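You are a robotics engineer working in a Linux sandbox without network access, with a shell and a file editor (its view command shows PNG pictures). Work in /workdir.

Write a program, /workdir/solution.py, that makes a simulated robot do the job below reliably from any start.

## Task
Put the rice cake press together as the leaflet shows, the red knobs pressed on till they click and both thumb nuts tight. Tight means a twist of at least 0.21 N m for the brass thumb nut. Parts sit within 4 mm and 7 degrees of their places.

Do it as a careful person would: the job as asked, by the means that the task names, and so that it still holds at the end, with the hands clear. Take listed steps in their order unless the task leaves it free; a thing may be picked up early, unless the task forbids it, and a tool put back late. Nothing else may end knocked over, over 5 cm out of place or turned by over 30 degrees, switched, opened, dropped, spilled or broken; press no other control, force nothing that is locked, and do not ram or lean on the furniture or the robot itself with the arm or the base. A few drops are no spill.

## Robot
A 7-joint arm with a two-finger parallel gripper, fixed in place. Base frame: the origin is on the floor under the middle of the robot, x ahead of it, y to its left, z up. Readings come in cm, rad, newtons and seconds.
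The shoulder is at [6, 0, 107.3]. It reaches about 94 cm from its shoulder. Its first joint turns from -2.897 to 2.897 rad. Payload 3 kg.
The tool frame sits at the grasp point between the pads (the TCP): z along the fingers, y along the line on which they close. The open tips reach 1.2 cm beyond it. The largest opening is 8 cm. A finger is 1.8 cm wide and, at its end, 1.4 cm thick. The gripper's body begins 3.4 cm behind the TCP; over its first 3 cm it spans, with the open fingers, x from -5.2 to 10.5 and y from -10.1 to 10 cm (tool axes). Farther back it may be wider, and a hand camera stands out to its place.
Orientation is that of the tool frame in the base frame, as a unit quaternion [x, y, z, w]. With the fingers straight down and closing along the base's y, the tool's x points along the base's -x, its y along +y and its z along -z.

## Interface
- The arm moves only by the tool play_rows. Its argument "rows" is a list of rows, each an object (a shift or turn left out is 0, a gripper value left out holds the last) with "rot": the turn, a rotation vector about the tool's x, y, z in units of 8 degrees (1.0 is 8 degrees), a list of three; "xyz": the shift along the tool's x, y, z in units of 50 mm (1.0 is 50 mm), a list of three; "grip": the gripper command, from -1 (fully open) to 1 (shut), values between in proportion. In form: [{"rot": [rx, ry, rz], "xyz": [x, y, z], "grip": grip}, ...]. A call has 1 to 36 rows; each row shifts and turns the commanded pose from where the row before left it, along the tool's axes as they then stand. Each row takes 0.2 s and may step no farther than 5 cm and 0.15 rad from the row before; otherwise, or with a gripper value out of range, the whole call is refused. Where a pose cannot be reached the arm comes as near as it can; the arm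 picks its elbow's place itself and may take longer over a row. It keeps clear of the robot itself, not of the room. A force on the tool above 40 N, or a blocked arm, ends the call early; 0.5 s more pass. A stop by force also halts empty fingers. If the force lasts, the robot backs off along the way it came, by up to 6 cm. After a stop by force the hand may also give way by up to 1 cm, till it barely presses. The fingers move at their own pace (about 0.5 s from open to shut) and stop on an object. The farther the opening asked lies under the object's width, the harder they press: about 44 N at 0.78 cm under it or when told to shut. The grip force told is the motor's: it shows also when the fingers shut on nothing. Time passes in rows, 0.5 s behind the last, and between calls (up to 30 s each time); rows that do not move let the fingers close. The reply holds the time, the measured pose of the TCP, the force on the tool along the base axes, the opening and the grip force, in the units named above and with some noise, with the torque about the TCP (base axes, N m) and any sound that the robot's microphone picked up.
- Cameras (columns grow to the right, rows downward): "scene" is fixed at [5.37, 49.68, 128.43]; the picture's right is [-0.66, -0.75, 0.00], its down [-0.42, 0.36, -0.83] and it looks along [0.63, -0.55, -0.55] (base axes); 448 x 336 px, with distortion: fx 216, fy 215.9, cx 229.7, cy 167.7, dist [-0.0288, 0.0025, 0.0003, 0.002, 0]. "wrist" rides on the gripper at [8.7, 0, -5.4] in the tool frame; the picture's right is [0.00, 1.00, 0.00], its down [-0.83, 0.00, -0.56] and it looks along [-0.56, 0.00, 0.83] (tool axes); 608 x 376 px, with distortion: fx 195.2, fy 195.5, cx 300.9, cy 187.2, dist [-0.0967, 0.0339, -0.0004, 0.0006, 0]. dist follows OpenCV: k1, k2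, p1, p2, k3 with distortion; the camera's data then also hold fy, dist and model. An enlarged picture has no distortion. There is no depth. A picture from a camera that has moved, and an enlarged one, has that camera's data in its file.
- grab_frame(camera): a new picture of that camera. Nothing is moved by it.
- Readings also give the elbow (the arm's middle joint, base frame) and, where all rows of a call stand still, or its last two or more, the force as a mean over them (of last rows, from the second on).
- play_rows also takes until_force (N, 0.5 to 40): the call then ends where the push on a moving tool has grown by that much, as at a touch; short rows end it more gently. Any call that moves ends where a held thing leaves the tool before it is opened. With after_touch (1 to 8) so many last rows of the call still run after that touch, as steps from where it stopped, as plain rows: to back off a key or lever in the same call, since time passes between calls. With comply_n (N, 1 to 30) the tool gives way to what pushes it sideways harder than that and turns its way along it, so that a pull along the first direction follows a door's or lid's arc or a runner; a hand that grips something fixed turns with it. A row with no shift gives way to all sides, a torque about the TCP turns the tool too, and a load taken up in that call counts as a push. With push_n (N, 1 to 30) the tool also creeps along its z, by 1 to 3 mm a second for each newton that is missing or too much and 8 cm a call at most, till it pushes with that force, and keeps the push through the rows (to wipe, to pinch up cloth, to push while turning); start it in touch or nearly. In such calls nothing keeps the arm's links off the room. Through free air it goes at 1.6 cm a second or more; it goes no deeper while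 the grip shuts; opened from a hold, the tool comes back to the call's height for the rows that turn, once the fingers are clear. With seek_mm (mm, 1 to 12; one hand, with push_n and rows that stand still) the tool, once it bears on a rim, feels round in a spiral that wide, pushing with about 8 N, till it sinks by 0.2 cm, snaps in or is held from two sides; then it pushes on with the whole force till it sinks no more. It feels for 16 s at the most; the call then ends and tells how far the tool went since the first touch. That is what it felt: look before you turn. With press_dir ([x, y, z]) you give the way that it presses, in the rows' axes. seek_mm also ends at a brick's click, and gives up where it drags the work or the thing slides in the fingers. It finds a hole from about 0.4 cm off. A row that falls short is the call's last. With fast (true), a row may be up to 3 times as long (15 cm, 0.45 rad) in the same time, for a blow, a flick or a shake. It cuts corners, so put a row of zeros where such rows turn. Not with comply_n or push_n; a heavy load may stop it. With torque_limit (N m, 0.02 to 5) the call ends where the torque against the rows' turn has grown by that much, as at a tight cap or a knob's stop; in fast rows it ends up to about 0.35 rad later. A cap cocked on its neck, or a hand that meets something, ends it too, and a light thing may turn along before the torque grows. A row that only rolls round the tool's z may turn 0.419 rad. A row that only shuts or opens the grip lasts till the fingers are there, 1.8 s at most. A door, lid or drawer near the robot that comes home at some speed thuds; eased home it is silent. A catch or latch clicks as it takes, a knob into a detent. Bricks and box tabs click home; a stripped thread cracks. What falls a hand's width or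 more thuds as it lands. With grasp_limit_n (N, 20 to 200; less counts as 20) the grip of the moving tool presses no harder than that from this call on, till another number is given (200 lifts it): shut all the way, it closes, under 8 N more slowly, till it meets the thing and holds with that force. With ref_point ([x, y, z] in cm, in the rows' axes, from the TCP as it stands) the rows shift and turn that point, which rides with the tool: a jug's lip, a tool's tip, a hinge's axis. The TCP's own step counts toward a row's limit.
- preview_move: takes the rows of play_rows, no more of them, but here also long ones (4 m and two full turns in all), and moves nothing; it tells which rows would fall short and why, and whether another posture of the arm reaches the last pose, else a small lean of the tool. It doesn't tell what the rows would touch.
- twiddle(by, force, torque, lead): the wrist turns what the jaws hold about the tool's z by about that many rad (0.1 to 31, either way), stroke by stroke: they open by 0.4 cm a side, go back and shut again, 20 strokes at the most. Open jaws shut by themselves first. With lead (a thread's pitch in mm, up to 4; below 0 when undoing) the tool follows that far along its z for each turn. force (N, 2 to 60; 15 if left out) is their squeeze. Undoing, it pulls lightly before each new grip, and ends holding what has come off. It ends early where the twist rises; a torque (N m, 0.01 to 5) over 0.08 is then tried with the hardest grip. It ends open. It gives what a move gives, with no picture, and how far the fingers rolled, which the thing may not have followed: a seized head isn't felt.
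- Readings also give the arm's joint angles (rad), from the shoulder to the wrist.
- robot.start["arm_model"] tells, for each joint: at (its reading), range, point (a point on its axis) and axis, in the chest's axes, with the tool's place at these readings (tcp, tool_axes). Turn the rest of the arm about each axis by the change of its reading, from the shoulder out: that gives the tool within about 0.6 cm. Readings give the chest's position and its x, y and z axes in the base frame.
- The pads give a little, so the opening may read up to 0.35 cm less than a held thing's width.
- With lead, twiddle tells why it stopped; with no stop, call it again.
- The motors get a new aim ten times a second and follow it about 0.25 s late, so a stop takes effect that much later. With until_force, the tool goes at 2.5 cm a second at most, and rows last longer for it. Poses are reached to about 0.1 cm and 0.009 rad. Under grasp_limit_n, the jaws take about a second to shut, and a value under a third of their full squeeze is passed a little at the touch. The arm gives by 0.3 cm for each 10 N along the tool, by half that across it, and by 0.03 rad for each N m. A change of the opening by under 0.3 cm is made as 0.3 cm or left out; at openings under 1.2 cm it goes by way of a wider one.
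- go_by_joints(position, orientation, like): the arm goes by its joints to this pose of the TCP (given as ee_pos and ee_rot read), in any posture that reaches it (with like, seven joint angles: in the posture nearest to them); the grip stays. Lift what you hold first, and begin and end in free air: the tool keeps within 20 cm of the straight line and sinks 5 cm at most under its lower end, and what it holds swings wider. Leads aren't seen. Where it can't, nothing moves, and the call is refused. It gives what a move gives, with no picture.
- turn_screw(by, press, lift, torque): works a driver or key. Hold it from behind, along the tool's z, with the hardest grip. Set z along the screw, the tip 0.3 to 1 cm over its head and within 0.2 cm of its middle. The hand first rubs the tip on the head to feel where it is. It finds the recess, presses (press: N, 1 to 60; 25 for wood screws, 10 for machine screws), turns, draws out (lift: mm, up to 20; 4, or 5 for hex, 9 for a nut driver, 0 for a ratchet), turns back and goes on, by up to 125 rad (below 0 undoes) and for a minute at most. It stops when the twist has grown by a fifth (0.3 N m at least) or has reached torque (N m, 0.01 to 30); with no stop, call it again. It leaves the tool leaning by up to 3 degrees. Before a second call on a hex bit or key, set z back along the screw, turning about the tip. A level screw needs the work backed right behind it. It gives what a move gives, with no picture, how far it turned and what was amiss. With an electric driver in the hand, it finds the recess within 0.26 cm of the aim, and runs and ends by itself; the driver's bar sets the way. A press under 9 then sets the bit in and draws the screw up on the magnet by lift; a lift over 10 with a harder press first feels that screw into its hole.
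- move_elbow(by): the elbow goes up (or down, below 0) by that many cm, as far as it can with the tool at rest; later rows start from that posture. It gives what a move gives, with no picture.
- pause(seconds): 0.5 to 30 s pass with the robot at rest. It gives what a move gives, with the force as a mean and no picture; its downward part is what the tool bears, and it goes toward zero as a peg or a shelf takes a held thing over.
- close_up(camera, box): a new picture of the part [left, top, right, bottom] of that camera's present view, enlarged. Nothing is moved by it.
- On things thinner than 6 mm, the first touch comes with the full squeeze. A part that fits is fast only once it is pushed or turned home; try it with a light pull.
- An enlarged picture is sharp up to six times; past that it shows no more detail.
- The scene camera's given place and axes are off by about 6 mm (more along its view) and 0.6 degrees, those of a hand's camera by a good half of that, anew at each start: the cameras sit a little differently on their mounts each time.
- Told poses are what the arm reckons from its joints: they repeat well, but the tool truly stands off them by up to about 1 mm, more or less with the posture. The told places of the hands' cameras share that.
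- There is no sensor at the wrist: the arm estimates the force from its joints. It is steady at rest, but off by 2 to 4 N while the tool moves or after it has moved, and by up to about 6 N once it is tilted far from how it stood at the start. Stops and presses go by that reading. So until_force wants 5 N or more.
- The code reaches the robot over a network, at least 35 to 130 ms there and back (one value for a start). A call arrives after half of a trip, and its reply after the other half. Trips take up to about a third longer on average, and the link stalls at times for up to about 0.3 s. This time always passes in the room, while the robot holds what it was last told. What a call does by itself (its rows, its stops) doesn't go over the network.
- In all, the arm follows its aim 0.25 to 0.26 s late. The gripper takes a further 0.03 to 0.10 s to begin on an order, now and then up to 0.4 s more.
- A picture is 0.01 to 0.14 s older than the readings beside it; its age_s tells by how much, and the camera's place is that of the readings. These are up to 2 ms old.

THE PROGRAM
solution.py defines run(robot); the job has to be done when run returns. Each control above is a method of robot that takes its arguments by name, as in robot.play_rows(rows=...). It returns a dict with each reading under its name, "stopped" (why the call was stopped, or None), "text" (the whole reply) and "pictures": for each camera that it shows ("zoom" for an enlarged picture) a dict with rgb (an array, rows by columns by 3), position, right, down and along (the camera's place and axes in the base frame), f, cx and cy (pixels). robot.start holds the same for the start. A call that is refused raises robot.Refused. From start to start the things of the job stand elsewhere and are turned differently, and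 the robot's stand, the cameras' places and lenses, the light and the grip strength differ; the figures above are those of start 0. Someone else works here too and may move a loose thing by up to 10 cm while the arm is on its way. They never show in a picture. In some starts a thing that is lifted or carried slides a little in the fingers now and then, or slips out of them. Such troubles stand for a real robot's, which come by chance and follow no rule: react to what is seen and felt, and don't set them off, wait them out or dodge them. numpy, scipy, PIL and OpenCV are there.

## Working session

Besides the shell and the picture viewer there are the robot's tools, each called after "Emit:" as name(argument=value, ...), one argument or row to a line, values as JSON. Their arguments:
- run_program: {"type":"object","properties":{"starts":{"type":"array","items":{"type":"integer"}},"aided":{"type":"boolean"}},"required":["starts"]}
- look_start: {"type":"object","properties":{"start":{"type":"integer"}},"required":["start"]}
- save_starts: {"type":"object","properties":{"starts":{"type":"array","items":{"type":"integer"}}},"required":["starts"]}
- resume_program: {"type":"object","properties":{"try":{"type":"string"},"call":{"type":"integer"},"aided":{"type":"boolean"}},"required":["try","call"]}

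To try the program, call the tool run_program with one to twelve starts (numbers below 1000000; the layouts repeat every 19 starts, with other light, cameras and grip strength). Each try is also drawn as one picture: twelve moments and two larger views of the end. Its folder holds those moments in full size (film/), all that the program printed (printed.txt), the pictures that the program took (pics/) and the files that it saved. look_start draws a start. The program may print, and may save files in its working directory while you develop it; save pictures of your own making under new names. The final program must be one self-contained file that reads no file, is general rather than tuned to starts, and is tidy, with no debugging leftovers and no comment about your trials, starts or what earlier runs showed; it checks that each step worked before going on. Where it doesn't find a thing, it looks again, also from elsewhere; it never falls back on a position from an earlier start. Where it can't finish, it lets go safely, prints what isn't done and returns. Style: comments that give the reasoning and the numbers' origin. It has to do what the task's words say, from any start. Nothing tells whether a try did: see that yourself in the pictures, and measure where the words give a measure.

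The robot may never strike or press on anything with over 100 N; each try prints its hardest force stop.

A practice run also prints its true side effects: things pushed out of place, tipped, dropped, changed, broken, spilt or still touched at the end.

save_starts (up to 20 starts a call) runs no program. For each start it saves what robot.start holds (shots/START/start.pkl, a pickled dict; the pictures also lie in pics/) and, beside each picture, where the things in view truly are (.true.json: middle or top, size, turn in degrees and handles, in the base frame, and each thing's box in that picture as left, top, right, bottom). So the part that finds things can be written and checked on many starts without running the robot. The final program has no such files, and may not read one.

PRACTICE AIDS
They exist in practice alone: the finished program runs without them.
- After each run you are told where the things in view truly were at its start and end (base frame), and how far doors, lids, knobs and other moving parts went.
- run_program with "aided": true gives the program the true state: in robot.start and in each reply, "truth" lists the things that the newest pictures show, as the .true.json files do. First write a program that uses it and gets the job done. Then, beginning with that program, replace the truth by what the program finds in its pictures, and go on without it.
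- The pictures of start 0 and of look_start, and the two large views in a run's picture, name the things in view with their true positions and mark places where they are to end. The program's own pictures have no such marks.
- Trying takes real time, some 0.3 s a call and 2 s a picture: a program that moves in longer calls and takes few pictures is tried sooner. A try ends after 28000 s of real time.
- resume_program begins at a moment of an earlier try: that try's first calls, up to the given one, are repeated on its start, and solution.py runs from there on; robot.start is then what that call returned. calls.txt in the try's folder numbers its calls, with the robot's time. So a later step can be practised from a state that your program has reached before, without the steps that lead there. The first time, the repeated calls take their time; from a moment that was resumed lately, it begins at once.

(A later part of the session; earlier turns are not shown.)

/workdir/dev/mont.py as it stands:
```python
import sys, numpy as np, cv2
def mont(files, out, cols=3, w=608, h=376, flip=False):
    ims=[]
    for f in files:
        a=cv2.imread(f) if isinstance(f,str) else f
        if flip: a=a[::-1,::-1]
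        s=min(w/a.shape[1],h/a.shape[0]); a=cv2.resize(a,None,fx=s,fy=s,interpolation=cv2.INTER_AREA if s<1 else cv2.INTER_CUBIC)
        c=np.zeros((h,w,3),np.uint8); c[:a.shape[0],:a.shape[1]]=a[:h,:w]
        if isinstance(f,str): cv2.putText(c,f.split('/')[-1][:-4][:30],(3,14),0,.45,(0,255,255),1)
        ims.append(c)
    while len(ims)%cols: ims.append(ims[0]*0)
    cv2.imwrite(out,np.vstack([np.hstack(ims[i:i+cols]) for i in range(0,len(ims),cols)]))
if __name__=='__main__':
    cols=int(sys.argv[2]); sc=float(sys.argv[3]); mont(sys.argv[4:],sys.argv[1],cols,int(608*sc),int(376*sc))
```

Emit:
run_program(
  starts=[79,80,81,82,83,84,85,86,87,88,89,90],
)

```text
start 79: the program ran to its end; ended at 1392 s after 708 calls; force stops 0; side effects: none; picture: runs/076_start79/film.png
truly, at the start (base frame, cm): press base middle [70.6, 8.0, 81.1], turned -93.0 degrees; green mould plate middle [60.4, 3.0, 73.5], turned -89.0 degrees; yellow press bar middle [52.7, 9.4, 73.6], turned -94.0 degrees; wooden top bar middle [44.5, 6.9, 73.6], turned -88.0 degrees; steel mould ring middle [49.7, 32.4, 74.2], turned 19.0 degrees; white tamper middle [45.4, -14.9, 76.7], turned -135.0 degrees; steel mould ring middle [67.9, 48.9, 74.2], turned -85.0 degrees; white tamper middle [59.3, -33.1, 76.7], turned -10.0 degrees; steel mould ring middle [44.5, 48.3, 74.2], turned 48.0 degrees; white tamper middle [74.5, -28.0, 76.7], turned 173.0 degrees; steel mould ring middle [58.0, 51.9, 74.2], turned -58.0 degrees; white tamper middle [52.0, -32.4, 76.7], turned -159.0 degrees; guide tube middle [63.8, 40.7, 79.4], turned -97.0 degrees; guide tube middle [63.0, 34.8, 79.4], turned -97.0 degrees; red knob middle [79.1, 6.8, 73.9], turned 51.0 degrees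; red knob middle [61.2, -17.7, 73.9], turned -168.0 degrees
truly, at the end (base frame, cm): press base middle [70.6, 8.0, 81.1], turned -93.0 degrees; green mould plate middle [70.7, 7.9, 74.8], turned -93.0 degrees; yellow press bar middle [70.7, 7.9, 79.9], turned -92.0 degrees; wooden top bar middle [70.6, 8.0, 86.4], turned -92.0 degrees; steel mould ring middle [71.2, 18.1, 75.5], turned 15.0 degrees; white tamper middle [71.1, 18.0, 78.0], turned -113.0 degrees; steel mould ring middle [70.3, -2.3, 75.5], turned -171.0 degrees; white tamper middle [70.4, 4.5, 78.0], turned 29.0 degrees; steel mould ring middle [70.8, 11.3, 75.5], turned 13.0 degrees; white tamper middle [70.3, -2.3, 78.0], turned -159.0 degrees; steel mould ring middle [70.5, 4.5, 75.5], turned 138.0 degrees; white tamper middle [70.7, 11.3, 78.0], turned -159.0 degrees; guide tube middle [70.0, -7.2, 80.5], turned -133.0 degrees; guide tube middle [71.2, 23.2, 80.5], turned -111.0 degrees; red knob middle [70.3, -2.3, 81.5], turned 174.0 degrees; red knob middle [71.1, 18.0, 81.5], turned 81.0 degrees
Looking again, since the plate slipped out.
Looking again, since the ring has moved.
The press is put together: the knobs have clicked and both nuts are tight.

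start 80: the program ran to its end; ended at 1707 s after 817 calls; force stops 0; side effects: none; picture: runs/076_start80/film.png
truly, at the start (base frame, cm): press base middle [47.7, 42.0, 81.1], turned -44.0 degrees; green mould plate middle [45.3, 30.1, 73.5], turned -46.0 degrees; yellow press bar middle [35.5, 28.7, 73.6], turned -44.0 degrees; wooden top bar middle [30.0, 25.7, 73.6], turned -41.0 degrees; steel mould ring middle [19.5, 70.0, 74.2], turned -69.0 degrees; white tamper middle [64.0, 13.7, 76.7], turned 87.0 degrees; steel mould ring middle [13.0, 58.7, 74.2], turned 103.0 degrees; white tamper middle [69.7, 6.7, 76.7], turned 16.0 degrees; steel mould ring middle [29.3, 45.5, 74.2], turned 19.0 degrees; white tamper middle [76.7, 18.7, 76.7], turned -152.0 degrees; steel mould ring middle [36.4, 73.1, 74.2], turned 176.0 degrees; white tamper middle [49.7, 12.7, 76.7], turned -68.0 degrees; guide tube middle [28.8, 62.9, 79.4], turned -38.0 degrees; guide tube middle [33.5, 59.2, 79.4], turned -38.0 degrees; red knob middle [69.5, 33.4, 73.9], turned 129.0 degrees; red knob middle [74.0, 11.8, 73.9], turned -69.0 degrees
truly, at the end (base frame, cm): press base middle [47.7, 42.0, 81.1], turned -44.0 degrees; green mould plate middle [47.7, 42.1, 74.8], turned -44.0 degrees; yellow press bar middle [47.7, 42.1, 79.9], turned -44.0 degrees; wooden top bar middle [47.7, 42.1, 86.4], turned -44.0 degrees; steel mould ring middle [50.1, 39.7, 75.5], turned -107.0 degrees; white tamper middle [45.1, 44.5, 78.0], turned 121.0 degrees; steel mould ring middle [45.2, 44.5, 75.5], turned 63.0 degrees; white tamper middle [50.2, 39.8, 78.0], turned 132.0 degrees; steel mould ring middle [40.5, 49.2, 75.5], turned 65.0 degrees; white tamper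 middle [55.1, 35.0, 78.0], turned 134.0 degrees; steel mould ring middle [55.0, 35.0, 75.5], turned 144.0 degrees; white tamper middle [40.6, 49.2, 78.0], turned -40.0 degrees; guide tube middle [58.6, 31.4, 80.5], turned -75.0 degrees; guide tube middle [36.9, 52.7, 80.5], turned -41.0 degrees; red knob middle [50.2, 39.8, 81.5], turned 37.0 degrees; red knob middle [45.1, 44.5, 81.5], turned -71.0 degrees
Looking again, since the tamper slipped out.
Looking again, since the fingers did not close on the tamper.
Looking again, since the knob slipped out.
The press is put together: the knobs have clicked and both nuts are tight.

start 81: the program ran to its end; ended at 1320 s after 667 calls; force stops 0; side effects: none; picture: runs/076_start81/film.png
truly, at the start (base frame, cm): press base middle [53.8, -32.8, 81.1], turned -135.0 degrees; green mould plate middle [46.0, -25.9, 73.5], turned -136.0 degrees; yellow press bar middle [38.8, -22.4, 73.6], turned -134.0 degrees; wooden top bar middle [37.5, -14.0, 73.6], turned -129.0 degrees; steel mould ring middle [74.6, 11.0, 74.2], turned 80.0 degrees; white tamper middle [16.3, -31.2, 76.7], turned 90.0 degrees; steel mould ring middle [60.0, -8.1, 74.2], turned -62.0 degrees; white tamper middle [4.1, -39.6, 76.7], turned -119.0 degrees; steel mould ring middle [91.5, -10.2, 74.2], turned 21.0 degrees; white tamper middle [14.4, -42.5, 76.7], turned -107.0 degrees; steel mould ring middle [72.5, 0.3, 74.2], turned -129.0 degrees; white tamper middle [27.4, -41.5, 76.7], turned -26.0 degrees; guide tube middle [77.1, -13.0, 79.4], turned -120.0 degrees; guide tube middle [74.1, -18.2, 79.4], turned -120.0 degrees; red knob middle [43.1, -52.5, 73.9], turned -94.0 degrees; red knob middle [24.0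, -60.9, 73.9], turned -152.0 degrees
truly, at the end (base frame, cm): press base middle [53.7, -32.5, 81.1], turned -134.0 degrees; green mould plate middle [53.7, -32.6, 74.8], turned -134.0 degrees; yellow press bar middle [53.7, -32.6, 79.9], turned -135.0 degrees; wooden top bar middle [53.7, -32.5, 86.4], turned -134.0 degrees; steel mould ring middle [51.3, -35.0, 75.5], turned 42.0 degrees; white tamper middle [60.9, -25.2, 78.0], turned 46.0 degrees; steel mould ring middle [60.9, -25.3, 75.5], turned -45.0 degrees; white tamper middle [56.2, -30.1, 78.0], turned -55.0 degrees; steel mould ring middle [46.5, -39.8, 75.5], turned -131.0 degrees; white tamper middle [51.3, -35.0, 78.0], turned -62.0 degrees; steel mould ring middle [56.1, -30.1, 75.5], turned -154.0 degrees; white tamper middle [46.5, -39.8, 78.0], turned 1.0 degrees; guide tube middle [43.1, -43.4, 80.5], turned -157.0 degrees; guide tube middle [64.3, -21.7, 80.5], turned -121.0 degrees; red knob middle [46.5, -39.8, 81.5], turned 77.0 degrees; red knob middle [51.3, -35.0, 81.5], turned -148.0 degrees
Looking again, since the nut is not seen on its post.
Looking again, since the nut is not seen on its post.
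The press is put together: the knobs have clicked and both nuts are tight.

start 82: the program ran to its end; ended at 1434 s after 749 calls; force stops 0; side effects: none; picture: runs/076_start82/film.png
truly, at the start (base frame, cm): press base middle [50.9, 48.2, 81.1], turned -49.0 degrees; green mould plate middle [44.6, 38.5, 73.5], turned -45.0 degrees; yellow press bar middle [41.5, 31.5, 73.6], turned -42.0 degrees; wooden top bar middle [35.3, 29.4, 73.6], turned -46.0 degrees; steel mould ring middle [11.8, 57.6, 74.2], turned 66.0 degrees; white tamper middle [54.8, 12.8, 76.7], turned -50.0 degrees; steel mould ring middle [18.6, 44.0, 74.2], turned 179.0 degrees; white tamper middle [70.5, 5.3, 76.7], turned 43.0 degrees; steel mould ring middle [31.2, 64.9, 74.2], turned -27.0 degrees; white tamper middle [59.3, 5.2, 76.7], turned -65.0 degrees; steel mould ring middle [24.1, 59.6, 74.2], turned 24.0 degrees; white tamper middle [70.5, 27.1, 76.7], turned 135.0 degrees; guide tube middle [34.7, 76.7, 79.4], turned -36.0 degrees; guide tube middle [39.5, 73.1, 79.4], turned -36.0 degrees; red knob middle [64.7, 47.2, 73.9], turned -108.0 degrees; red knob middle [65.4, 23.1, 73.9], turned -110.0 degrees
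truly, at the end (base frame, cm): press base middle [50.8, 48.1, 81.1], turned -49.0 degrees; green mould plate middle [50.8, 48.0, 74.8], turned -49.0 degrees; yellow press bar middle [50.8, 48.0, 79.9], turned -49.0 degrees; wooden top bar middle [50.8, 48.1, 86.4], turned -49.0 degrees; steel mould ring middle [48.6, 50.6, 75.5], turned 30.0 degrees; white tamper middle [44.2, 55.7, 78.0], turned -16.0 degrees; steel mould ring middle [44.2, 55.7, 75.5], turned 177.0 degrees; white tamper middle [52.9, 45.5, 78.0], turned 91.0 degrees; steel mould ring middle [57.7, 40.4, 75.5], turned -147.0 degrees; white tamper middle [48.5, 50.6, 78.0], turned -35.0 degrees; steel mould ring middle [53.0, 45.4, 75.5], turned -21.0 degrees; white tamper middle [57.7, 40.4, 78.0], turned 153.0 degrees; guide tube middle [60.8, 36.7, 80.5], turned -75.0 degrees; guide tube middle [40.8, 59.5, 80.5], turned -41.0 degrees; red knob middle [48.5, 50.6, 81.5], turned -117.0 degrees; red knob middle [44.2, 55.7, 81.5], turned 136.0 degrees
Looking again, since the plate slipped out.
Looking again, since the ring has moved.
Looking again, since the nut slipped out.
Looking again, since the nut slipped out.
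The press is put together: the knobs have clicked and both nuts are tight.

start 83: the program ran to its end; ended at 1267 s after 609 calls; force stops 0; side effects: none; picture: runs/076_start83/film.png
truly, at the start (base frame, cm): press base middle [31.1, 52.3, 81.1], turned -47.0 degrees; green mould plate middle [23.4, 45.6, 73.5], turned -43.0 degrees; yellow press bar middle [19.4, 38.0, 73.6], turned -46.0 degrees; wooden top bar middle [17.3, 31.2, 73.6], turned -44.0 degrees; steel mould ring middle [2.6, 53.9, 74.2], turned 104.0 degrees; white tamper middle [49.0, 34.9, 76.7], turned -72.0 degrees; steel mould ring middle [-15.1, 68.3, 74.2], turned -98.0 degrees; white tamper middle [55.3, 19.4, 76.7], turned -53.0 degrees; steel mould ring middle [9.1, 70.1, 74.2], turned -166.0 degrees; white tamper middle [38.3, 16.3, 76.7], turned 144.0 degrees; steel mould ring middle [-2.6, 82.3, 74.2], turned 54.0 degrees; white tamper middle [46.5, 8.4, 76.7], turned -67.0 degrees; guide tube middle [13.4, 83.6, 79.4], turned -73.0 degrees; guide tube middle [15.2, 77.9, 79.4], turned -73.0 degrees; red knob middle [46.1, 25.9, 73.9], turned 64.0 degrees; red knob middle [39.2, 29.7, 73.9], turned 122.0 degrees
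truly, at the end (base frame, cm): press base middle [31.1, 52.3, 81.1], turned -47.0 degrees; green mould plate middle [31.1, 52.4, 74.8], turned -47.0 degrees; yellow press bar middle [19.4, 38.0, 73.6], turned -46.0 degrees; wooden top bar middle [17.3, 31.2, 73.6], turned -44.0 degrees; steel mould ring middle [24.2, 59.9, 75.5], turned 110.0 degrees; white tamper middle [33.4, 49.9, 78.0], turned -83.0 degrees; steel mould ring middle [33.5, 49.9, 75.5], turned -135.0 degrees; white tamper middle [28.9, 54.8, 78.0], turned -43.0 degrees; steel mould ring middle [28.9, 54.9, 75.5], turned 176.0 degrees; white tamper middle [24.2, 59.8, 78.0], turned 175.0 degrees; steel mould ring middle [38.1, 44.9, 75.5], turned -48.0 degrees; white tamper middle [63.4, 7.1, 75.0], turned 163.0 degrees; guide tube middle [13.4, 83.6, 79.4], turned -73.0 degrees; guide tube middle [15.2, 77.9, 79.4], turned -73.0 degrees; red knob middle [46.1, 25.9, 73.9], turned 64.0 degrees; red knob middle [39.2, 29.7, 73.9], turned 122.0 degrees
Looking again, since the tamper slipped out.
Looking again, since no tamper is to be seen.
Looking again, since no tamper is to be seen.
Looking again, since no tamper is to be seen.
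Looking again, since no tamper is to be seen.
Looking again, since no tamper is to be seen.
Looking again, since no tamper is to be seen.
Looking again, since no tamper is to be seen.
Looking again, since no tamper is to be seen.
Looking again, since no tamper is to be seen.
Looking again, since no tamper is to be seen.
Looking again, since no tamper is to be seen.
Looking again, since no tamper is to be seen.
Looking again, since no tamper is to be seen.
Looking again, since no tamper is to be seen.
Looking again, since no tamper is to be seen.
Giving up, since no tamper is to be seen. Not done: tamper, tube, tube, press bar, knob, knob, knob, knob, top bar, nut, nut.

start 84: the program ran to its end; ended at 1223 s after 627 calls; force stops 0; side effects: none; picture: runs/076_start84/film.png
truly, at the start (base frame, cm): press base middle [67.9, 31.4, 81.1], turned -45.0 degrees; green mould plate middle [41.6, 42.8, 73.5], turned 134.0 degrees; yellow press bar middle [37.5, 35.0, 73.6], turned -42.0 degrees; wooden top bar middle [32.1, 31.7, 73.6], turned -44.0 degrees; steel mould ring middle [11.8, 69.6, 74.2], turned -167.0 degrees; white tamper middle [52.9, 20.7, 76.7], turned -37.0 degrees; steel mould ring middle [18.9, 64.3, 74.2], turned 179.0 degrees; white tamper middle [66.4, 15.8, 76.7], turned -29.0 degrees; steel mould ring middle [25.6, 56.6, 74.2], turned -132.0 degrees; white tamper middle [58.4, 7.8, 76.7], turned -66.0 degrees; steel mould ring middle [33.0, 76.3, 74.2], turned 163.0 degrees; white tamper middle [74.1, 12.6, 76.7], turned 30.0 degrees; guide tube middle [27.6, 69.9, 79.4], turned -51.0 degrees; guide tube middle [31.3, 65.2, 79.4], turned -51.0 degrees; red knob middle [79.1, 41.8, 73.9], turned 15.0 degrees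; red knob middle [59.4, 28.1, 73.9], turned -57.0 degrees
truly, at the end (base frame, cm): press base middle [67.8, 31.4, 81.1], turned -45.0 degrees; green mould plate middle [67.9, 31.4, 74.8], turned 134.0 degrees; yellow press bar middle [67.9, 31.5, 79.9], turned -46.0 degrees; wooden top bar middle [67.9, 31.4, 86.4], turned -46.0 degrees; steel mould ring middle [70.3, 29.0, 75.5], turned 130.0 degrees; white tamper middle [60.7, 38.8, 78.0], turned 139.0 degrees; steel mould ring middle [65.5, 33.9, 75.5], turned 134.0 degrees; white tamper middle [70.2, 29.1, 78.0], turned -15.0 degrees; steel mould ring middle [60.7, 38.7, 75.5], turned -154.0 degrees; white tamper middle [65.6, 34.0, 78.0], turned -50.0 degrees; steel mould ring middle [75.0, 24.2, 75.5], turned 88.0 degrees; white tamper middle [74.9, 24.3, 78.0], turned 20.0 degrees; guide tube middle [78.5, 20.6, 80.5], turned -111.0 degrees; guide tube middle [57.2, 42.3, 80.5], turned -82.0 degrees; red knob middle [74.9, 24.3, 81.5], turned 45.0 degrees; red knob middle [65.6, 34.0, 81.5], turned 79.0 degrees
The press is put together: the knobs have clicked and both nuts are tight.

start 85: the program ran to its end; ended at 1437 s after 690 calls; force stops 0; side effects: none; picture: runs/076_start85/film.png
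truly, at the start (base frame, cm): press base middle [53.6, 53.5, 81.1], turned -45.0 degrees; green mould plate middle [49.7, 43.3, 73.5], turned -47.0 degrees; yellow press bar middle [43.8, 37.8, 73.6], turned -41.0 degrees; wooden top bar middle [38.6, 31.6, 73.6], turned -45.0 degrees; steel mould ring middle [16.7, 75.5, 74.2], turned 118.0 degrees; white tamper middle [67.0, 27.9, 76.7], turned -89.0 degrees; steel mould ring middle [18.0, 64.0, 74.2], turned 146.0 degrees; white tamper middle [59.8, 16.2, 76.7], turned 24.0 degrees; steel mould ring middle [35.1, 59.1, 74.2], turned 116.0 degrees; white tamper middle [74.6, 31.8, 76.7], turned -117.0 degrees; steel mould ring middle [24.1, 52.4, 74.2], turned -34.0 degrees; white tamper middle [81.0, 45.7, 76.7], turned 2.0 degrees; guide tube middle [32.2, 80.7, 79.4], turned -23.0 degrees; guide tube middle [37.8, 78.3, 79.4], turned -23.0 degrees; red knob middle [55.6, 62.9, 73.9], turned -152.0 degrees; red knob middle [70.1, 20.7, 73.9], turned 150.0 degrees
truly, at the end (base frame, cm): press base middle [53.6, 53.5, 81.1], turned -45.0 degrees; green mould plate middle [53.6, 53.6, 74.8], turned -45.0 degrees; yellow press bar middle [53.7, 53.6, 79.9], turned -45.0 degrees; wooden top bar middle [53.6, 53.5, 86.4], turned -46.0 degrees; steel mould ring middle [60.7, 46.3, 75.5], turned -66.0 degrees; white tamper middle [51.2, 56.0, 78.0], turned -62.0 degrees; steel mould ring middle [51.3, 56.0, 75.5], turned 119.0 degrees; white tamper middle [46.6, 60.8, 78.0], turned 50.0 degrees; steel mould ring middle [56.0, 51.3, 75.5], turned 100.0 degrees; white tamper middle [56.0, 51.2, 78.0], turned -90.0 degrees; steel mould ring middle [46.5, 60.8, 75.5], turned -14.0 degrees; white tamper middle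 [60.7, 46.3, 78.0], turned -48.0 degrees; guide tube middle [64.3, 42.8, 80.5], turned -51.0 degrees; guide tube middle [42.9, 64.4, 80.5], turned -46.0 degrees; red knob middle [51.2, 56.0, 81.5], turned 116.0 degrees; red knob middle [56.0, 51.2, 81.5], turned 165.0 degrees
Looking again, since the tamper is not seen on its seat.
The press is put together: the knobs have clicked and both nuts are tight.

start 86: the program ran to its end; ended at 1413 s after 703 calls; force stops 0; side effects: none; picture: runs/076_start86/film.png
truly, at the start (base frame, cm): press base middle [36.2, 48.3, 81.1], turned -40.0 degrees; green mould plate middle [27.5, 41.2, 73.5], turned -44.0 degrees; yellow press bar middle [26.2, 33.3, 73.6], turned -45.0 degrees; wooden top bar middle [19.2, 30.2, 73.6], turned -44.0 degrees; steel mould ring middle [6.1, 50.7, 74.2], turned 101.0 degrees; white tamper middle [33.9, 15.0, 76.7], turned -39.0 degrees; steel mould ring middle [19.3, 82.3, 74.2], turned 46.0 degrees; white tamper middle [53.6, 18.2, 76.7], turned -17.0 degrees; steel mould ring middle [-1.4, 68.1, 74.2], turned 106.0 degrees; white tamper middle [45.6, 5.2, 76.7], turned 0.0 degrees; steel mould ring middle [3.9, 73.7, 74.2], turned -59.0 degrees; white tamper middle [52.0, 26.5, 76.7], turned -126.0 degrees; guide tube middle [13.0, 70.6, 79.4], turned -56.0 degrees; guide tube middle [16.4, 65.7, 79.4], turned -56.0 degrees; red knob middle [61.2, 42.2, 73.9], turned 79.0 degrees; red knob middle [40.9, 17.1, 73.9], turned 5.0 degrees
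truly, at the end (base frame, cm): press base middle [36.2, 48.3, 81.1], turned -40.0 degrees; green mould plate middle [36.2, 48.3, 74.8], turned -40.0 degrees; yellow press bar middle [36.3, 48.3, 79.9], turned -40.0 degrees; wooden top bar middle [36.2, 48.3, 86.4], turned -41.0 degrees; steel mould ring middle [28.5, 54.9, 75.5], turned 107.0 degrees; white tamper middle [28.6, 55.0, 78.0], turned -99.0 degrees; steel mould ring middle [44.1, 41.7, 75.5], turned -101.0 degrees; white tamper middle [38.9, 46.2, 78.0], turned 20.0 degrees; steel mould ring middle [33.7, 50.5, 75.5], turned 70.0 degrees; white tamper middle [33.7, 50.5, 78.0], turned 55.0 degrees; steel mould ring middle [38.9, 46.1, 75.5], turned -94.0 degrees; white tamper middle [44.1, 41.7, 78.0], turned -103.0 degrees; guide tube middle [47.8, 38.5, 80.5], turned -92.0 degrees; guide tube middle [24.6, 58.2, 80.5], turned -61.0 degrees; red knob middle [44.1, 41.7, 81.5], turned -142.0 degrees; red knob middle [28.6, 55.0, 81.5], turned -104.0 degrees
The press is put together: the knobs have clicked and both nuts are tight.

start 87: the program ran to its end; ended at 1650 s after 791 calls; force stops 0; side effects: none; picture: runs/076_start87/film.png
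truly, at the start (base frame, cm): press base middle [51.2, 59.8, 81.1], turned -39.0 degrees; green mould plate middle [45.5, 46.1, 73.5], turned 143.0 degrees; yellow press bar middle [36.6, 41.9, 73.6], turned -45.0 degrees; wooden top bar middle [33.3, 38.2, 73.6], turned -45.0 degrees; steel mould ring middle [5.1, 64.6, 74.2], turned -8.0 degrees; white tamper middle [60.2, 30.7, 76.7], turned -43.0 degrees; steel mould ring middle [28.4, 83.8, 74.2], turned 89.0 degrees; white tamper middle [52.6, 18.3, 76.7], turned -140.0 degrees; steel mould ring middle [21.2, 61.1, 74.2], turned -158.0 degrees; white tamper middle [75.3, 25.1, 76.7], turned 41.0 degrees; steel mould ring middle [14.0, 76.8, 74.2], turned -37.0 degrees; white tamper middle [60.2, 15.3, 76.7], turned 117.0 degrees; guide tube middle [24.9, 74.4, 79.4], turned -67.0 degrees; guide tube middle [27.2, 68.9, 79.4], turned -67.0 degrees; red knob middle [65.4, 40.9, 73.9], turned -69.0 degrees; red knob middle [69.8, 28.8, 73.9], turned 2.0 degrees
truly, at the end (base frame, cm): press base middle [51.1, 59.8, 81.1], turned -39.0 degrees; green mould plate middle [51.1, 59.9, 74.8], turned 141.0 degrees; yellow press bar middle [51.2, 60.0, 79.9], turned -39.0 degrees; wooden top bar middle [51.1, 59.9, 86.4], turned -39.0 degrees; steel mould ring middle [48.5, 62.1, 75.5], turned -40.0 degrees; white tamper middle [53.8, 57.9, 78.0], turned -21.0 degrees; steel mould ring middle [59.1, 53.5, 75.5], turned 53.0 degrees; white tamper middle [43.2, 66.4, 78.0], turned -137.0 degrees; steel mould ring middle [43.2, 66.3, 75.5], turned -58.0 degrees; white tamper middle [59.2, 53.5, 78.0], turned 175.0 degrees; steel mould ring middle [53.7, 57.9, 75.5], turned -74.0 degrees; white tamper middle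 [48.4, 62.1, 78.0], turned 156.0 degrees; guide tube middle [63.0, 50.3, 80.5], turned -104.0 degrees; guide tube middle [39.3, 69.4, 80.5], turned -71.0 degrees; red knob middle [48.4, 62.1, 81.5], turned -48.0 degrees; red knob middle [43.2, 66.4, 81.5], turned 74.0 degrees
Looking again, since the ring slipped out.
The press is put together: the knobs have clicked and both nuts are tight.

start 88: the program ran to its end; ended at 1328 s after 661 calls; force stops 0; side effects: none; picture: runs/076_start88/film.png
truly, at the start (base frame, cm): press base middle [67.2, 8.3, 81.1], turned -101.0 degrees; green mould plate middle [54.0, 9.0, 73.5], turned -90.0 degrees; yellow press bar middle [45.4, 8.0, 73.6], turned -91.0 degrees; wooden top bar middle [38.8, 5.6, 73.6], turned -88.0 degrees; steel mould ring middle [39.7, 30.8, 74.2], turned 162.0 degrees; white tamper middle [64.0, -14.4, 76.7], turned 53.0 degrees; steel mould ring middle [48.4, 30.7, 74.2], turned -91.0 degrees; white tamper middle [52.6, -30.1, 76.7], turned 113.0 degrees; steel mould ring middle [40.6, 47.9, 74.2], turned 87.0 degrees; white tamper middle [46.5, -13.6, 76.7], turned 123.0 degrees; steel mould ring middle [49.7, 44.4, 74.2], turned -11.0 degrees; white tamper middle [63.3, -27.3, 76.7], turned 173.0 degrees; guide tube middle [61.7, 38.8, 79.4], turned -99.0 degrees; guide tube middle [60.7, 32.9, 79.4], turned -99.0 degrees; red knob middle [72.1, -18.2, 73.9], turned 146.0 degrees; red knob middle [52.8, -22.8, 73.9], turned -126.0 degrees
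truly, at the end (base frame, cm): press base middle [67.2, 8.3, 81.1], turned -101.0 degrees; green mould plate middle [67.2, 8.3, 74.8], turned -101.0 degrees; yellow press bar middle [67.2, 8.3, 79.9], turned -101.0 degrees; wooden top bar middle [67.2, 8.3, 86.4], turned 79.0 degrees; steel mould ring middle [69.3, 18.4, 75.5], turned 116.0 degrees; white tamper middle [66.5, 5.0, 78.0], turned 54.0 degrees; steel mould ring middle [67.8, 11.6, 75.5], turned -114.0 degrees; white tamper middle [67.7, 11.6, 78.0], turned 159.0 degrees; steel mould ring middle [66.6, 5.0, 75.5], turned 51.0 degrees; white tamper middle [69.2, 18.4, 78.0], turned 146.0 degrees; steel mould ring middle [65.2, -1.7, 75.5], turned 110.0 degrees; white tamper middle [65.2, -1.7, 78.0], turned -161.0 degrees; guide tube middle [64.2, -6.6, 80.5], turned -139.0 degrees; guide tube middle [70.2, 23.2, 80.5], turned -103.0 degrees; red knob middle [66.5, 5.0, 81.5], turned 165.0 degrees; red knob middle [67.7, 11.6, 81.5], turned -89.0 degrees
Looking again, since the ring slipped out.
The press is put together: the knobs have clicked and both nuts are tight.

start 89: the program ran to its end; ended at 1340 s after 655 calls; force stops 0; side effects: none; picture: runs/076_start89/film.png
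truly, at the start (base frame, cm): press base middle [45.4, 38.5, 81.1], turned -42.0 degrees; green mould plate middle [38.7, 29.7, 73.5], turned -48.0 degrees; yellow press bar middle [33.4, 24.9, 73.6], turned -45.0 degrees; wooden top bar middle [28.9, 20.8, 73.6], turned -49.0 degrees; steel mould ring middle [12.3, 37.7, 74.2], turned -161.0 degrees; white tamper middle [52.3, 12.6, 76.7], turned 137.0 degrees; steel mould ring middle [3.1, 46.6, 74.2], turned -162.0 degrees; white tamper middle [64.9, 18.1, 76.7], turned 81.0 degrees; steel mould ring middle [10.2, 54.5, 74.2], turned 140.0 degrees; white tamper middle [59.0, 3.9, 76.7], turned -40.0 degrees; steel mould ring middle [18.4, 49.2, 74.2], turned -15.0 degrees; white tamper middle [70.6, 9.2, 76.7], turned 52.0 degrees; guide tube middle [22.3, 58.6, 79.4], turned -13.0 degrees; guide tube middle [28.1, 57.2, 79.4], turned -13.0 degrees; red knob middle [54.3, 6.7, 73.9], turned -149.0 degrees; red knob middle [56.1, 19.0, 73.9], turned 107.0 degrees
truly, at the end (base frame, cm): press base middle [45.4, 38.5, 81.1], turned -42.0 degrees; green mould plate middle [45.4, 38.5, 74.8], turned -42.0 degrees; yellow press bar middle [45.4, 38.6, 79.9], turned -42.0 degrees; wooden top bar middle [45.4, 38.4, 86.4], turned -42.0 degrees; steel mould ring middle [37.9, 45.4, 75.5], turned -176.0 degrees; white tamper middle [37.9, 45.3, 78.0], turned 155.0 degrees; steel mould ring middle [42.9, 40.9, 75.5], turned 153.0 degrees; white tamper middle [47.9, 36.2, 78.0], turned 110.0 degrees; steel mould ring middle [52.9, 31.8, 75.5], turned -5.0 degrees; white tamper middle [43.0, 40.8, 78.0], turned -4.0 degrees; steel mould ring middle [47.9, 36.3, 75.5], turned -37.0 degrees; white tamper middle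 [53.0, 31.8, 78.0], turned 178.0 degrees; guide tube middle [34.1, 48.7, 80.5], turned -27.0 degrees; guide tube middle [56.6, 28.3, 80.5], turned -54.0 degrees; red knob middle [37.9, 45.3, 81.5], turned -72.0 degrees; red knob middle [43.0, 40.8, 81.5], turned 137.0 degrees
The press is put together: the knobs have clicked and both nuts are tight.

start 90: the program ran to its end; ended at 1280 s after 609 calls; force stops 0; side effects: none; picture: runs/076_start90/film.png
truly, at the start (base frame, cm): press base middle [60.9, 29.7, 81.1], turned -43.0 degrees; green mould plate middle [52.8, 24.1, 73.5], turned -46.0 degrees; yellow press bar middle [51.7, 14.1, 73.6], turned -50.0 degrees; wooden top bar middle [33.7, 21.1, 73.6], turned -46.0 degrees; steel mould ring middle [43.0, 68.3, 74.2], turned -30.0 degrees; white tamper middle [66.4, -2.5, 76.7], turned 51.0 degrees; steel mould ring middle [30.5, 44.8, 74.2], turned -124.0 degrees; white tamper middle [87.1, 4.2, 76.7], turned 140.0 degrees; steel mould ring middle [36.6, 39.9, 74.2], turned -42.0 degrees; white tamper middle [87.8, 13.2, 76.7], turned -110.0 degrees; steel mould ring middle [13.9, 48.0, 74.2], turned 99.0 degrees; white tamper middle [79.3, 8.0, 76.7], turned 119.0 degrees; guide tube middle [40.9, 54.6, 79.4], turned -42.0 degrees; guide tube middle [45.4, 50.6, 79.4], turned -42.0 degrees; red knob middle [82.4, 18.2, 73.9], turned 68.0 degrees; red knob middle [57.9, -2.1, 73.9], turned 175.0 degrees
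truly, at the end (base frame, cm): press base middle [60.8, 29.7, 81.1], turned -43.0 degrees; green mould plate middle [60.9, 29.7, 74.8], turned -43.0 degrees; yellow press bar middle [60.9, 29.7, 79.9], turned -43.0 degrees; wooden top bar middle [60.8, 29.8, 86.4], turned -43.0 degrees; steel mould ring middle [68.4, 22.7, 75.5], turned -159.0 degrees; white tamper middle [53.5, 36.7, 78.0], turned 86.0 degrees; steel mould ring middle [63.5, 27.3, 75.5], turned -162.0 degrees; white tamper middle [63.5, 27.4, 78.0], turned 6.0 degrees; steel mould ring middle [58.4, 32.0, 75.5], turned -61.0 degrees; white tamper middle [68.4, 22.7, 78.0], turned -154.0 degrees; steel mould ring middle [53.5, 36.6, 75.5], turned 117.0 degrees; white tamper middle [58.4, 32.1, 78.0], turned 136.0 degrees; guide tube middle [71.9, 19.3, 80.5], turned -87.0 degrees; guide tube middle [49.8, 40.2, 80.5], turned -50.0 degrees; red knob middle [68.4, 22.7, 81.5], turned -125.0 degrees; red knob middle [53.5, 36.7, 81.5], turned 66.0 degrees
The press is put together: the knobs have clicked and both nuts are tight.
```

```bash
cd /workdir; cat /tmp/trake2.txt | awk '{print}' | cut -c1-110; ls runs/076_start79/film | tail -5; python3 - <<'E'
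import cv2,numpy as np
ims=[]
for s in range(79,91):
    im=cv2.imread(f'/workdir/runs/076_start{s}/film.png'); im=im[600:,640:].copy(); cv2.putText(im,str(s),(5,30),0,1,(255,255,255),2); ims.append(im)
cv2.imwrite('/workdir/v/m.png',np.vstack([np.hstack(ims[i:i+3]) for i in range(0,12,3)]))
E
```

```text
0 ring [98.2 20.7] 94.5 rake leaf [-28.4   6. ] bar True
0 ring [96.4 21.2] 92.9 rake leaf [-28.8   4.2] bar True
0 ring [98.6 24.3] 95.8 rake leaf [-32.1   6.2] bar True
0 tamper [ 91.4 -45.8] 96.9 rake leaf [38.3  2.2] bar True
0 tamper [ 89.7 -46. ] 95.5 rake leaf [38.6  0.6] bar True
0 tamper [ 89.7 -39.8] 92.7 rake leaf [32.4  0.2] bar True
0 knob [ 85.1 -37.3] 87.5 way leaf [30.2 -4.4] bar True
0 knob [ 90.8 -33.4] 91.1 rake leaf [25.9  1. ] bar True
0 knob [ 88.7 -35.9] 90.2 rake leaf [28.5 -0.9] bar True
1 ring [22.4 89.1] 90.6 way leaf [-56.2  -6.8] bar True
1 ring [19.1 87.7] 88.7 grasp leaf [-57.3 -10.2] bar True
1 ring [17.9 89.4] 90.1 drag leaf [-59.3 -10.1] bar True
3 nut [80.1 48.3] 88.5 grasp leaf [-42.9  -0.7] bar False
3 nut [77.9 52.4] 89.0 grasp leaf [-47.2  -2.5] bar False
3 nut [80.4 52.5] 91.1 NONE leaf [-47.1  -0. ] bar False
5 ring [ 93.  -19.2] 89.1 way leaf [-41.1  -0.4] bar True
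5 ring [ 96.9 -14.9] 92.1 rake leaf [-46.9  -1.1] bar True
5 ring [ 99.9 -13.9] 94.9 rake leaf [-49.7   0.2] bar True
6 tube [37.4 81.8] 87.6 grasp leaf [-42.1   0.7] bar True
6 tube [47.8 77.9] 88.5 grasp leaf [-31.9   5.1] bar True
6 tube [42.5 81.6] 89.4 grasp leaf [-38.3   4. ] bar True
6 tube [43.9 79.3] 87.9 grasp leaf [-35.7   3.3] bar True
6 tube [35.4 85.7] 90.6 grasp leaf [-46.3   2. ] bar True
6 tube [36.3 83.4] 88.7 grasp leaf [-44.   1.] bar True
6 knob [90.1 30.9] 89.6 rake leaf [31.1  0.9] bar True
6 knob [89.8 28.9] 88.7 grasp leaf [32.4 -0.7] bar True
6 knob [90.2 27.8] 88.7 grasp leaf [33.4 -1.2] bar True
6 knob [94.9 34.7] 95.5 rake leaf [31.9  7. ] bar True
6 knob [91.6 35.9] 92.8 rake leaf [28.7  5.5] bar True
6 knob [90.9 40.5] 94.0 rake leaf [25.   8.3] bar True
7 ring [ 2.2 86.9] 87.0 grasp leaf [-55.6  -6.9] bar True
7 ring [ 2.2 87.2] 87.3 grasp leaf [-55.9  -6.7] bar True
7 ring [ 3.4 89.1] 89.1 grasp leaf [-56.4  -4.6] bar True
7 tube [12.2 88.9] 89.1 grasp leaf [-50.3   1.8] bar True
7 tube [11.2 92.4] 92.5 rake leaf [-53.6   3.3] bar True
7 tube [10.9 89. ] 89.1 grasp leaf [-51.3   0.9] bar True
8 ring [35.5 85.7] 90.6 way leaf [-32.8   0. ] bar True
8 ring [33.9 82.5] 87.0 grasp leaf [-31.5  -3.4] bar True
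8 ring [32.9 84.3] 88.5 way leaf [-33.5  -2.9] bar True
8 knob [84.5 39.2] 87.8 grasp leaf [34.5  5.3] bar True
8 knob [80.1 48.5] 88.5 rake leaf [24.7  8.2] bar True
8 knob [88.6 42.9] 93.1 rake leaf [34.6 10.8] bar True
9 tamper [89.9 43.6] 94.5 rake leaf [34.8  6.9] bar True
9 tamper [88.4 44.2] 93.5 rake leaf [33.3  6.2] bar True
9 tamper [88.6 42.7] 93.0 rake leaf [34.6  5.4] bar True
9 tube [43.7 80.4] 88.7 grasp leaf [-23.2  -4.1] bar True
9 tube [36.  83.1] 88.3 grasp leaf [-30.3  -8.1] bar True
9 tube [42.2 85.7] 93.1 rake leaf [-28.2  -1.7] bar True
9 tube [32.3 87.2] 91.1 grasp leaf [-35.9  -8.2] bar True
9 tube [40.4 84.9] 91.6 way leaf [-28.9  -3.6] bar True
9 tube [28.3 89. ] 91.8 grasp leaf [-39.8 -10.1] bar True
10 ring [16.1 89.2] 89.8 way leaf [-34.6   0.4] bar True
10 ring [11.9 88.6] 88.8 way leaf [-37.2  -3. ] bar True
10 ring [13.5 89.7] 90.0 way leaf [-36.8  -1.1] bar True
11 ring [23.5 88.9] 90.6 way leaf [-39.6 -10.1] bar True
11 ring [19.6 86.5] 87.5 grasp leaf [-40.8 -14.5] bar True
11 ring [31.4 90.7] 94.2 rake leaf [-34.9  -3.5] bar True
11 nut [32.9 86.6] 90.6 NONE leaf [-31.1  -5.5] bar False
11 nut [33.9 83.7] 88.2 grasp leaf [-28.4  -7. ] bar False
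11 nut [31.3 84.2] 87.9 grasp leaf [-30.6  -8.3] bar False
14 tamper [95.1  6.2] 89.4 grasp leaf [38.2 -5.3] bar True
14 tamper [93.1 10.6] 87.7 grasp leaf [33.7 -3.6] bar True
14 tamper [94.8  7.4] 89.1 grasp leaf [37.2 -4.7] bar True
14 tamper [94.7 10.2] 89.3 grasp leaf [35.1 -2.8] bar True
14 tamper [91.7 17.7] 87.5 grasp leaf [27.7  0.6] bar True
14 tamper [95.8 14.2] 91.0 rake leaf [33.1  0.9] bar True
15 ring [87.7 36.6] 89.5 rake leaf [-29.    9.7] bar True
15 ring [91.3 35.5] 92.4 rake leaf [-27.6  13.2] bar True
15 ring [89.8 34. ] 90.4 rake leaf [-26.2  11.5] bar True
15 ring [84.9 50.6] 93.7 rake leaf [-43.3   8.4] bar True
15 ring [84.5 46.4] 91.2 rake leaf [-39.2   7.6] bar True
15 ring [84.9 46.4] 91.5 rake leaf [-39.1   8. ] bar True
15 tamper [ 85.7 -36.9] 87.8 grasp leaf [43.9  0. ] bar True
15 tamper [ 90.1 -28.5] 88.8 grasp leaf [35.9  5.3] bar True
15 tamper [ 90.2 -34.2] 90.9 rake leaf [41.6  4.9] bar True
16 ring [39.4 86.4] 92.7 rake leaf [-38.9   8.4] bar True
16 ring [37.6 84.5] 90.2 way leaf [-38.9   5.8] bar True
16 ring [44.3 78.9] 87.7 way leaf [-30.2   6.4] bar True
17 ring [92.4 40.4] 95.3 rake leaf [-36.6   7. ] bar True
17 ring [95.  36.6] 96.2 rake leaf [-33.    9.9] bar True
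17 ring [94.2 33.7] 94.4 rake leaf [-30.1   9.2] bar True
18 knob [86.1 34.5] 87.2 grasp leaf [41.7 10.2] bar True
18 knob [86.  35.8] 87.7 grasp leaf [40.7 11. ] bar True
18 knob [86.9 35.2] 88.2 grasp leaf [41.7 11.3] bar True
18 knob [87.4 38.2] 89.9 rake leaf [39.7 13.6] bar True
18 knob [82.9 45.1] 89.2 grasp leaf [31.6 14.6] bar True
18 knob [83.7 42.5] 88.6 grasp leaf [34.1 13.5] bar True
07_630s.png
08_833s.png
09_986s.png
10_1164s.png
11_1392s.png
```

View /workdir/v/m.png

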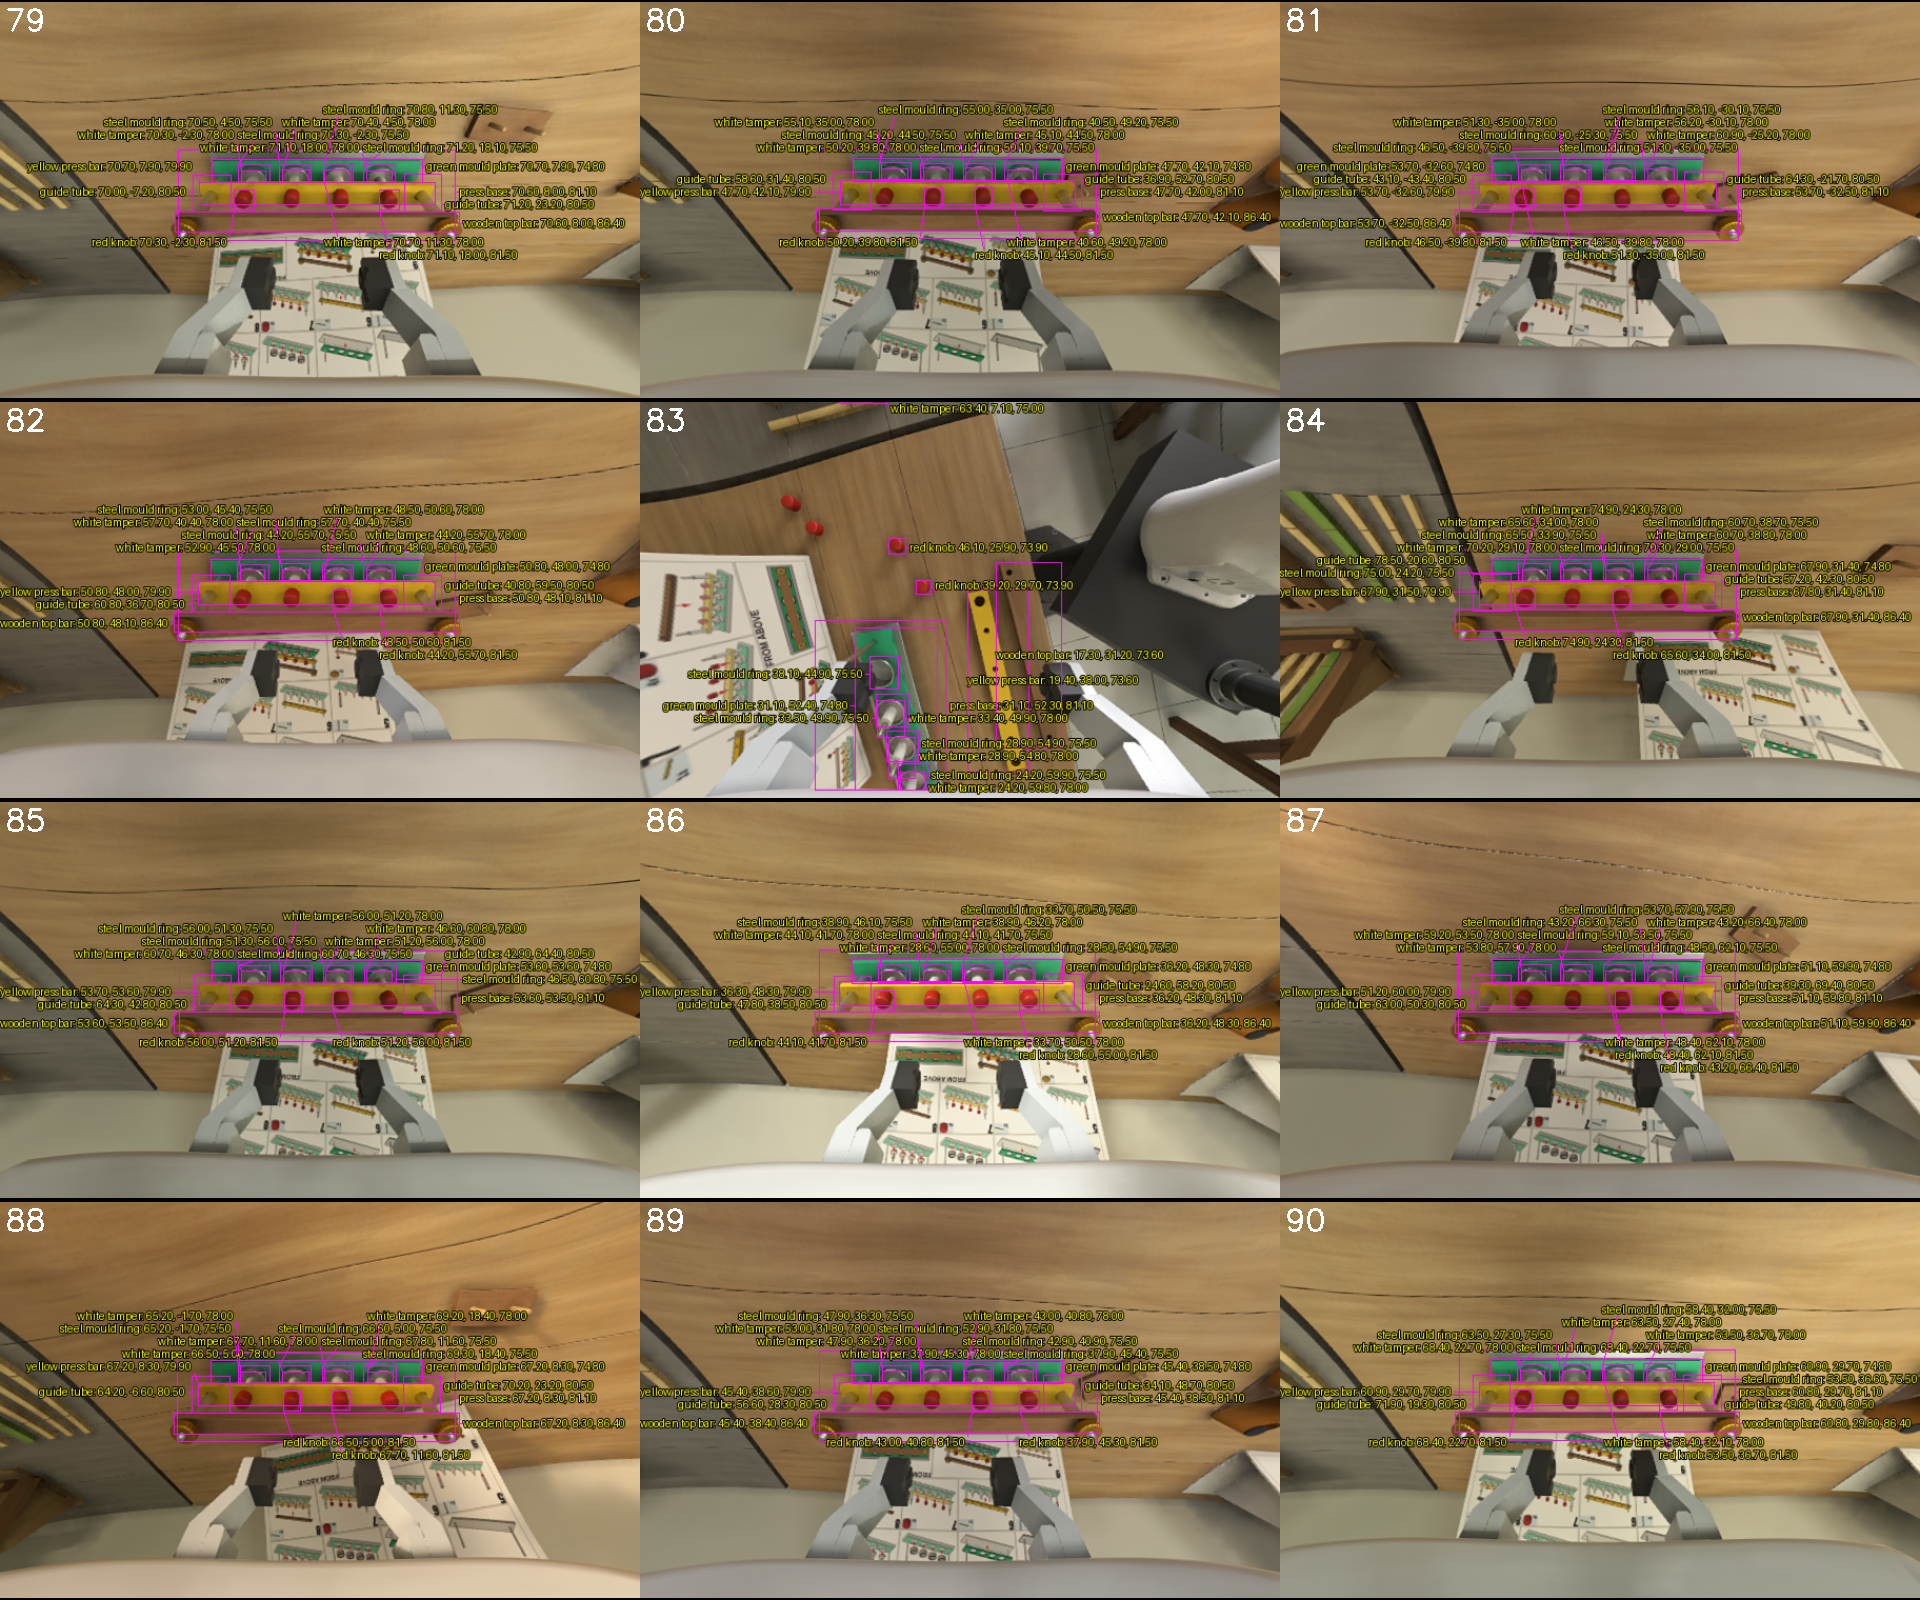

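```bash
cd /workdir; ls runs/076_start83/pics | grep png | tail -24 | tr '\n' ' '; echo; cd runs/076_start83/pics; python3 /workdir/dev/mont.py /workdir/v/m.png 3 1.0 $(ls *zoom.png | tail -18 | head -9); cd /workdir; cat dev/pl.py
```

```text
610_zoom.png 612_zoom.png 614_zoom.png 616_zoom.png 618_zoom.png 620_zoom.png 625_zoom.png 627_zoom.png 629_zoom.png 631_zoom.png 633_zoom.png 635_zoom.png 637_zoom.png 639_zoom.png 641_zoom.png 645_zoom.png 647_zoom.png 649_zoom.png 651_zoom.png 654_zoom.png 656_zoom.png 658_zoom.png 660_zoom.png 662_zoom.png 
import sys,glob,re,os,pickle,json
exec(open('/workdir/solution.py').read())
os.chdir('/tmp')
def pic(path):
    d=json.load(open(path[:-4]+'.json')); d['rgb']=cv2.imread(path)[...,::-1].copy(); return d
def vw(path,wood):
    p=pic(path); cam=told_pose(p); return View(p,cam,wood,cam*Eye.TOLD.inv())
def un(d):
    v=View.__new__(View); v.__dict__.update(d); v.image=v.image.astype(np.float32)/80; v.camera=UN(d['camera']); v.tool=UN(d['tool']); return v
```

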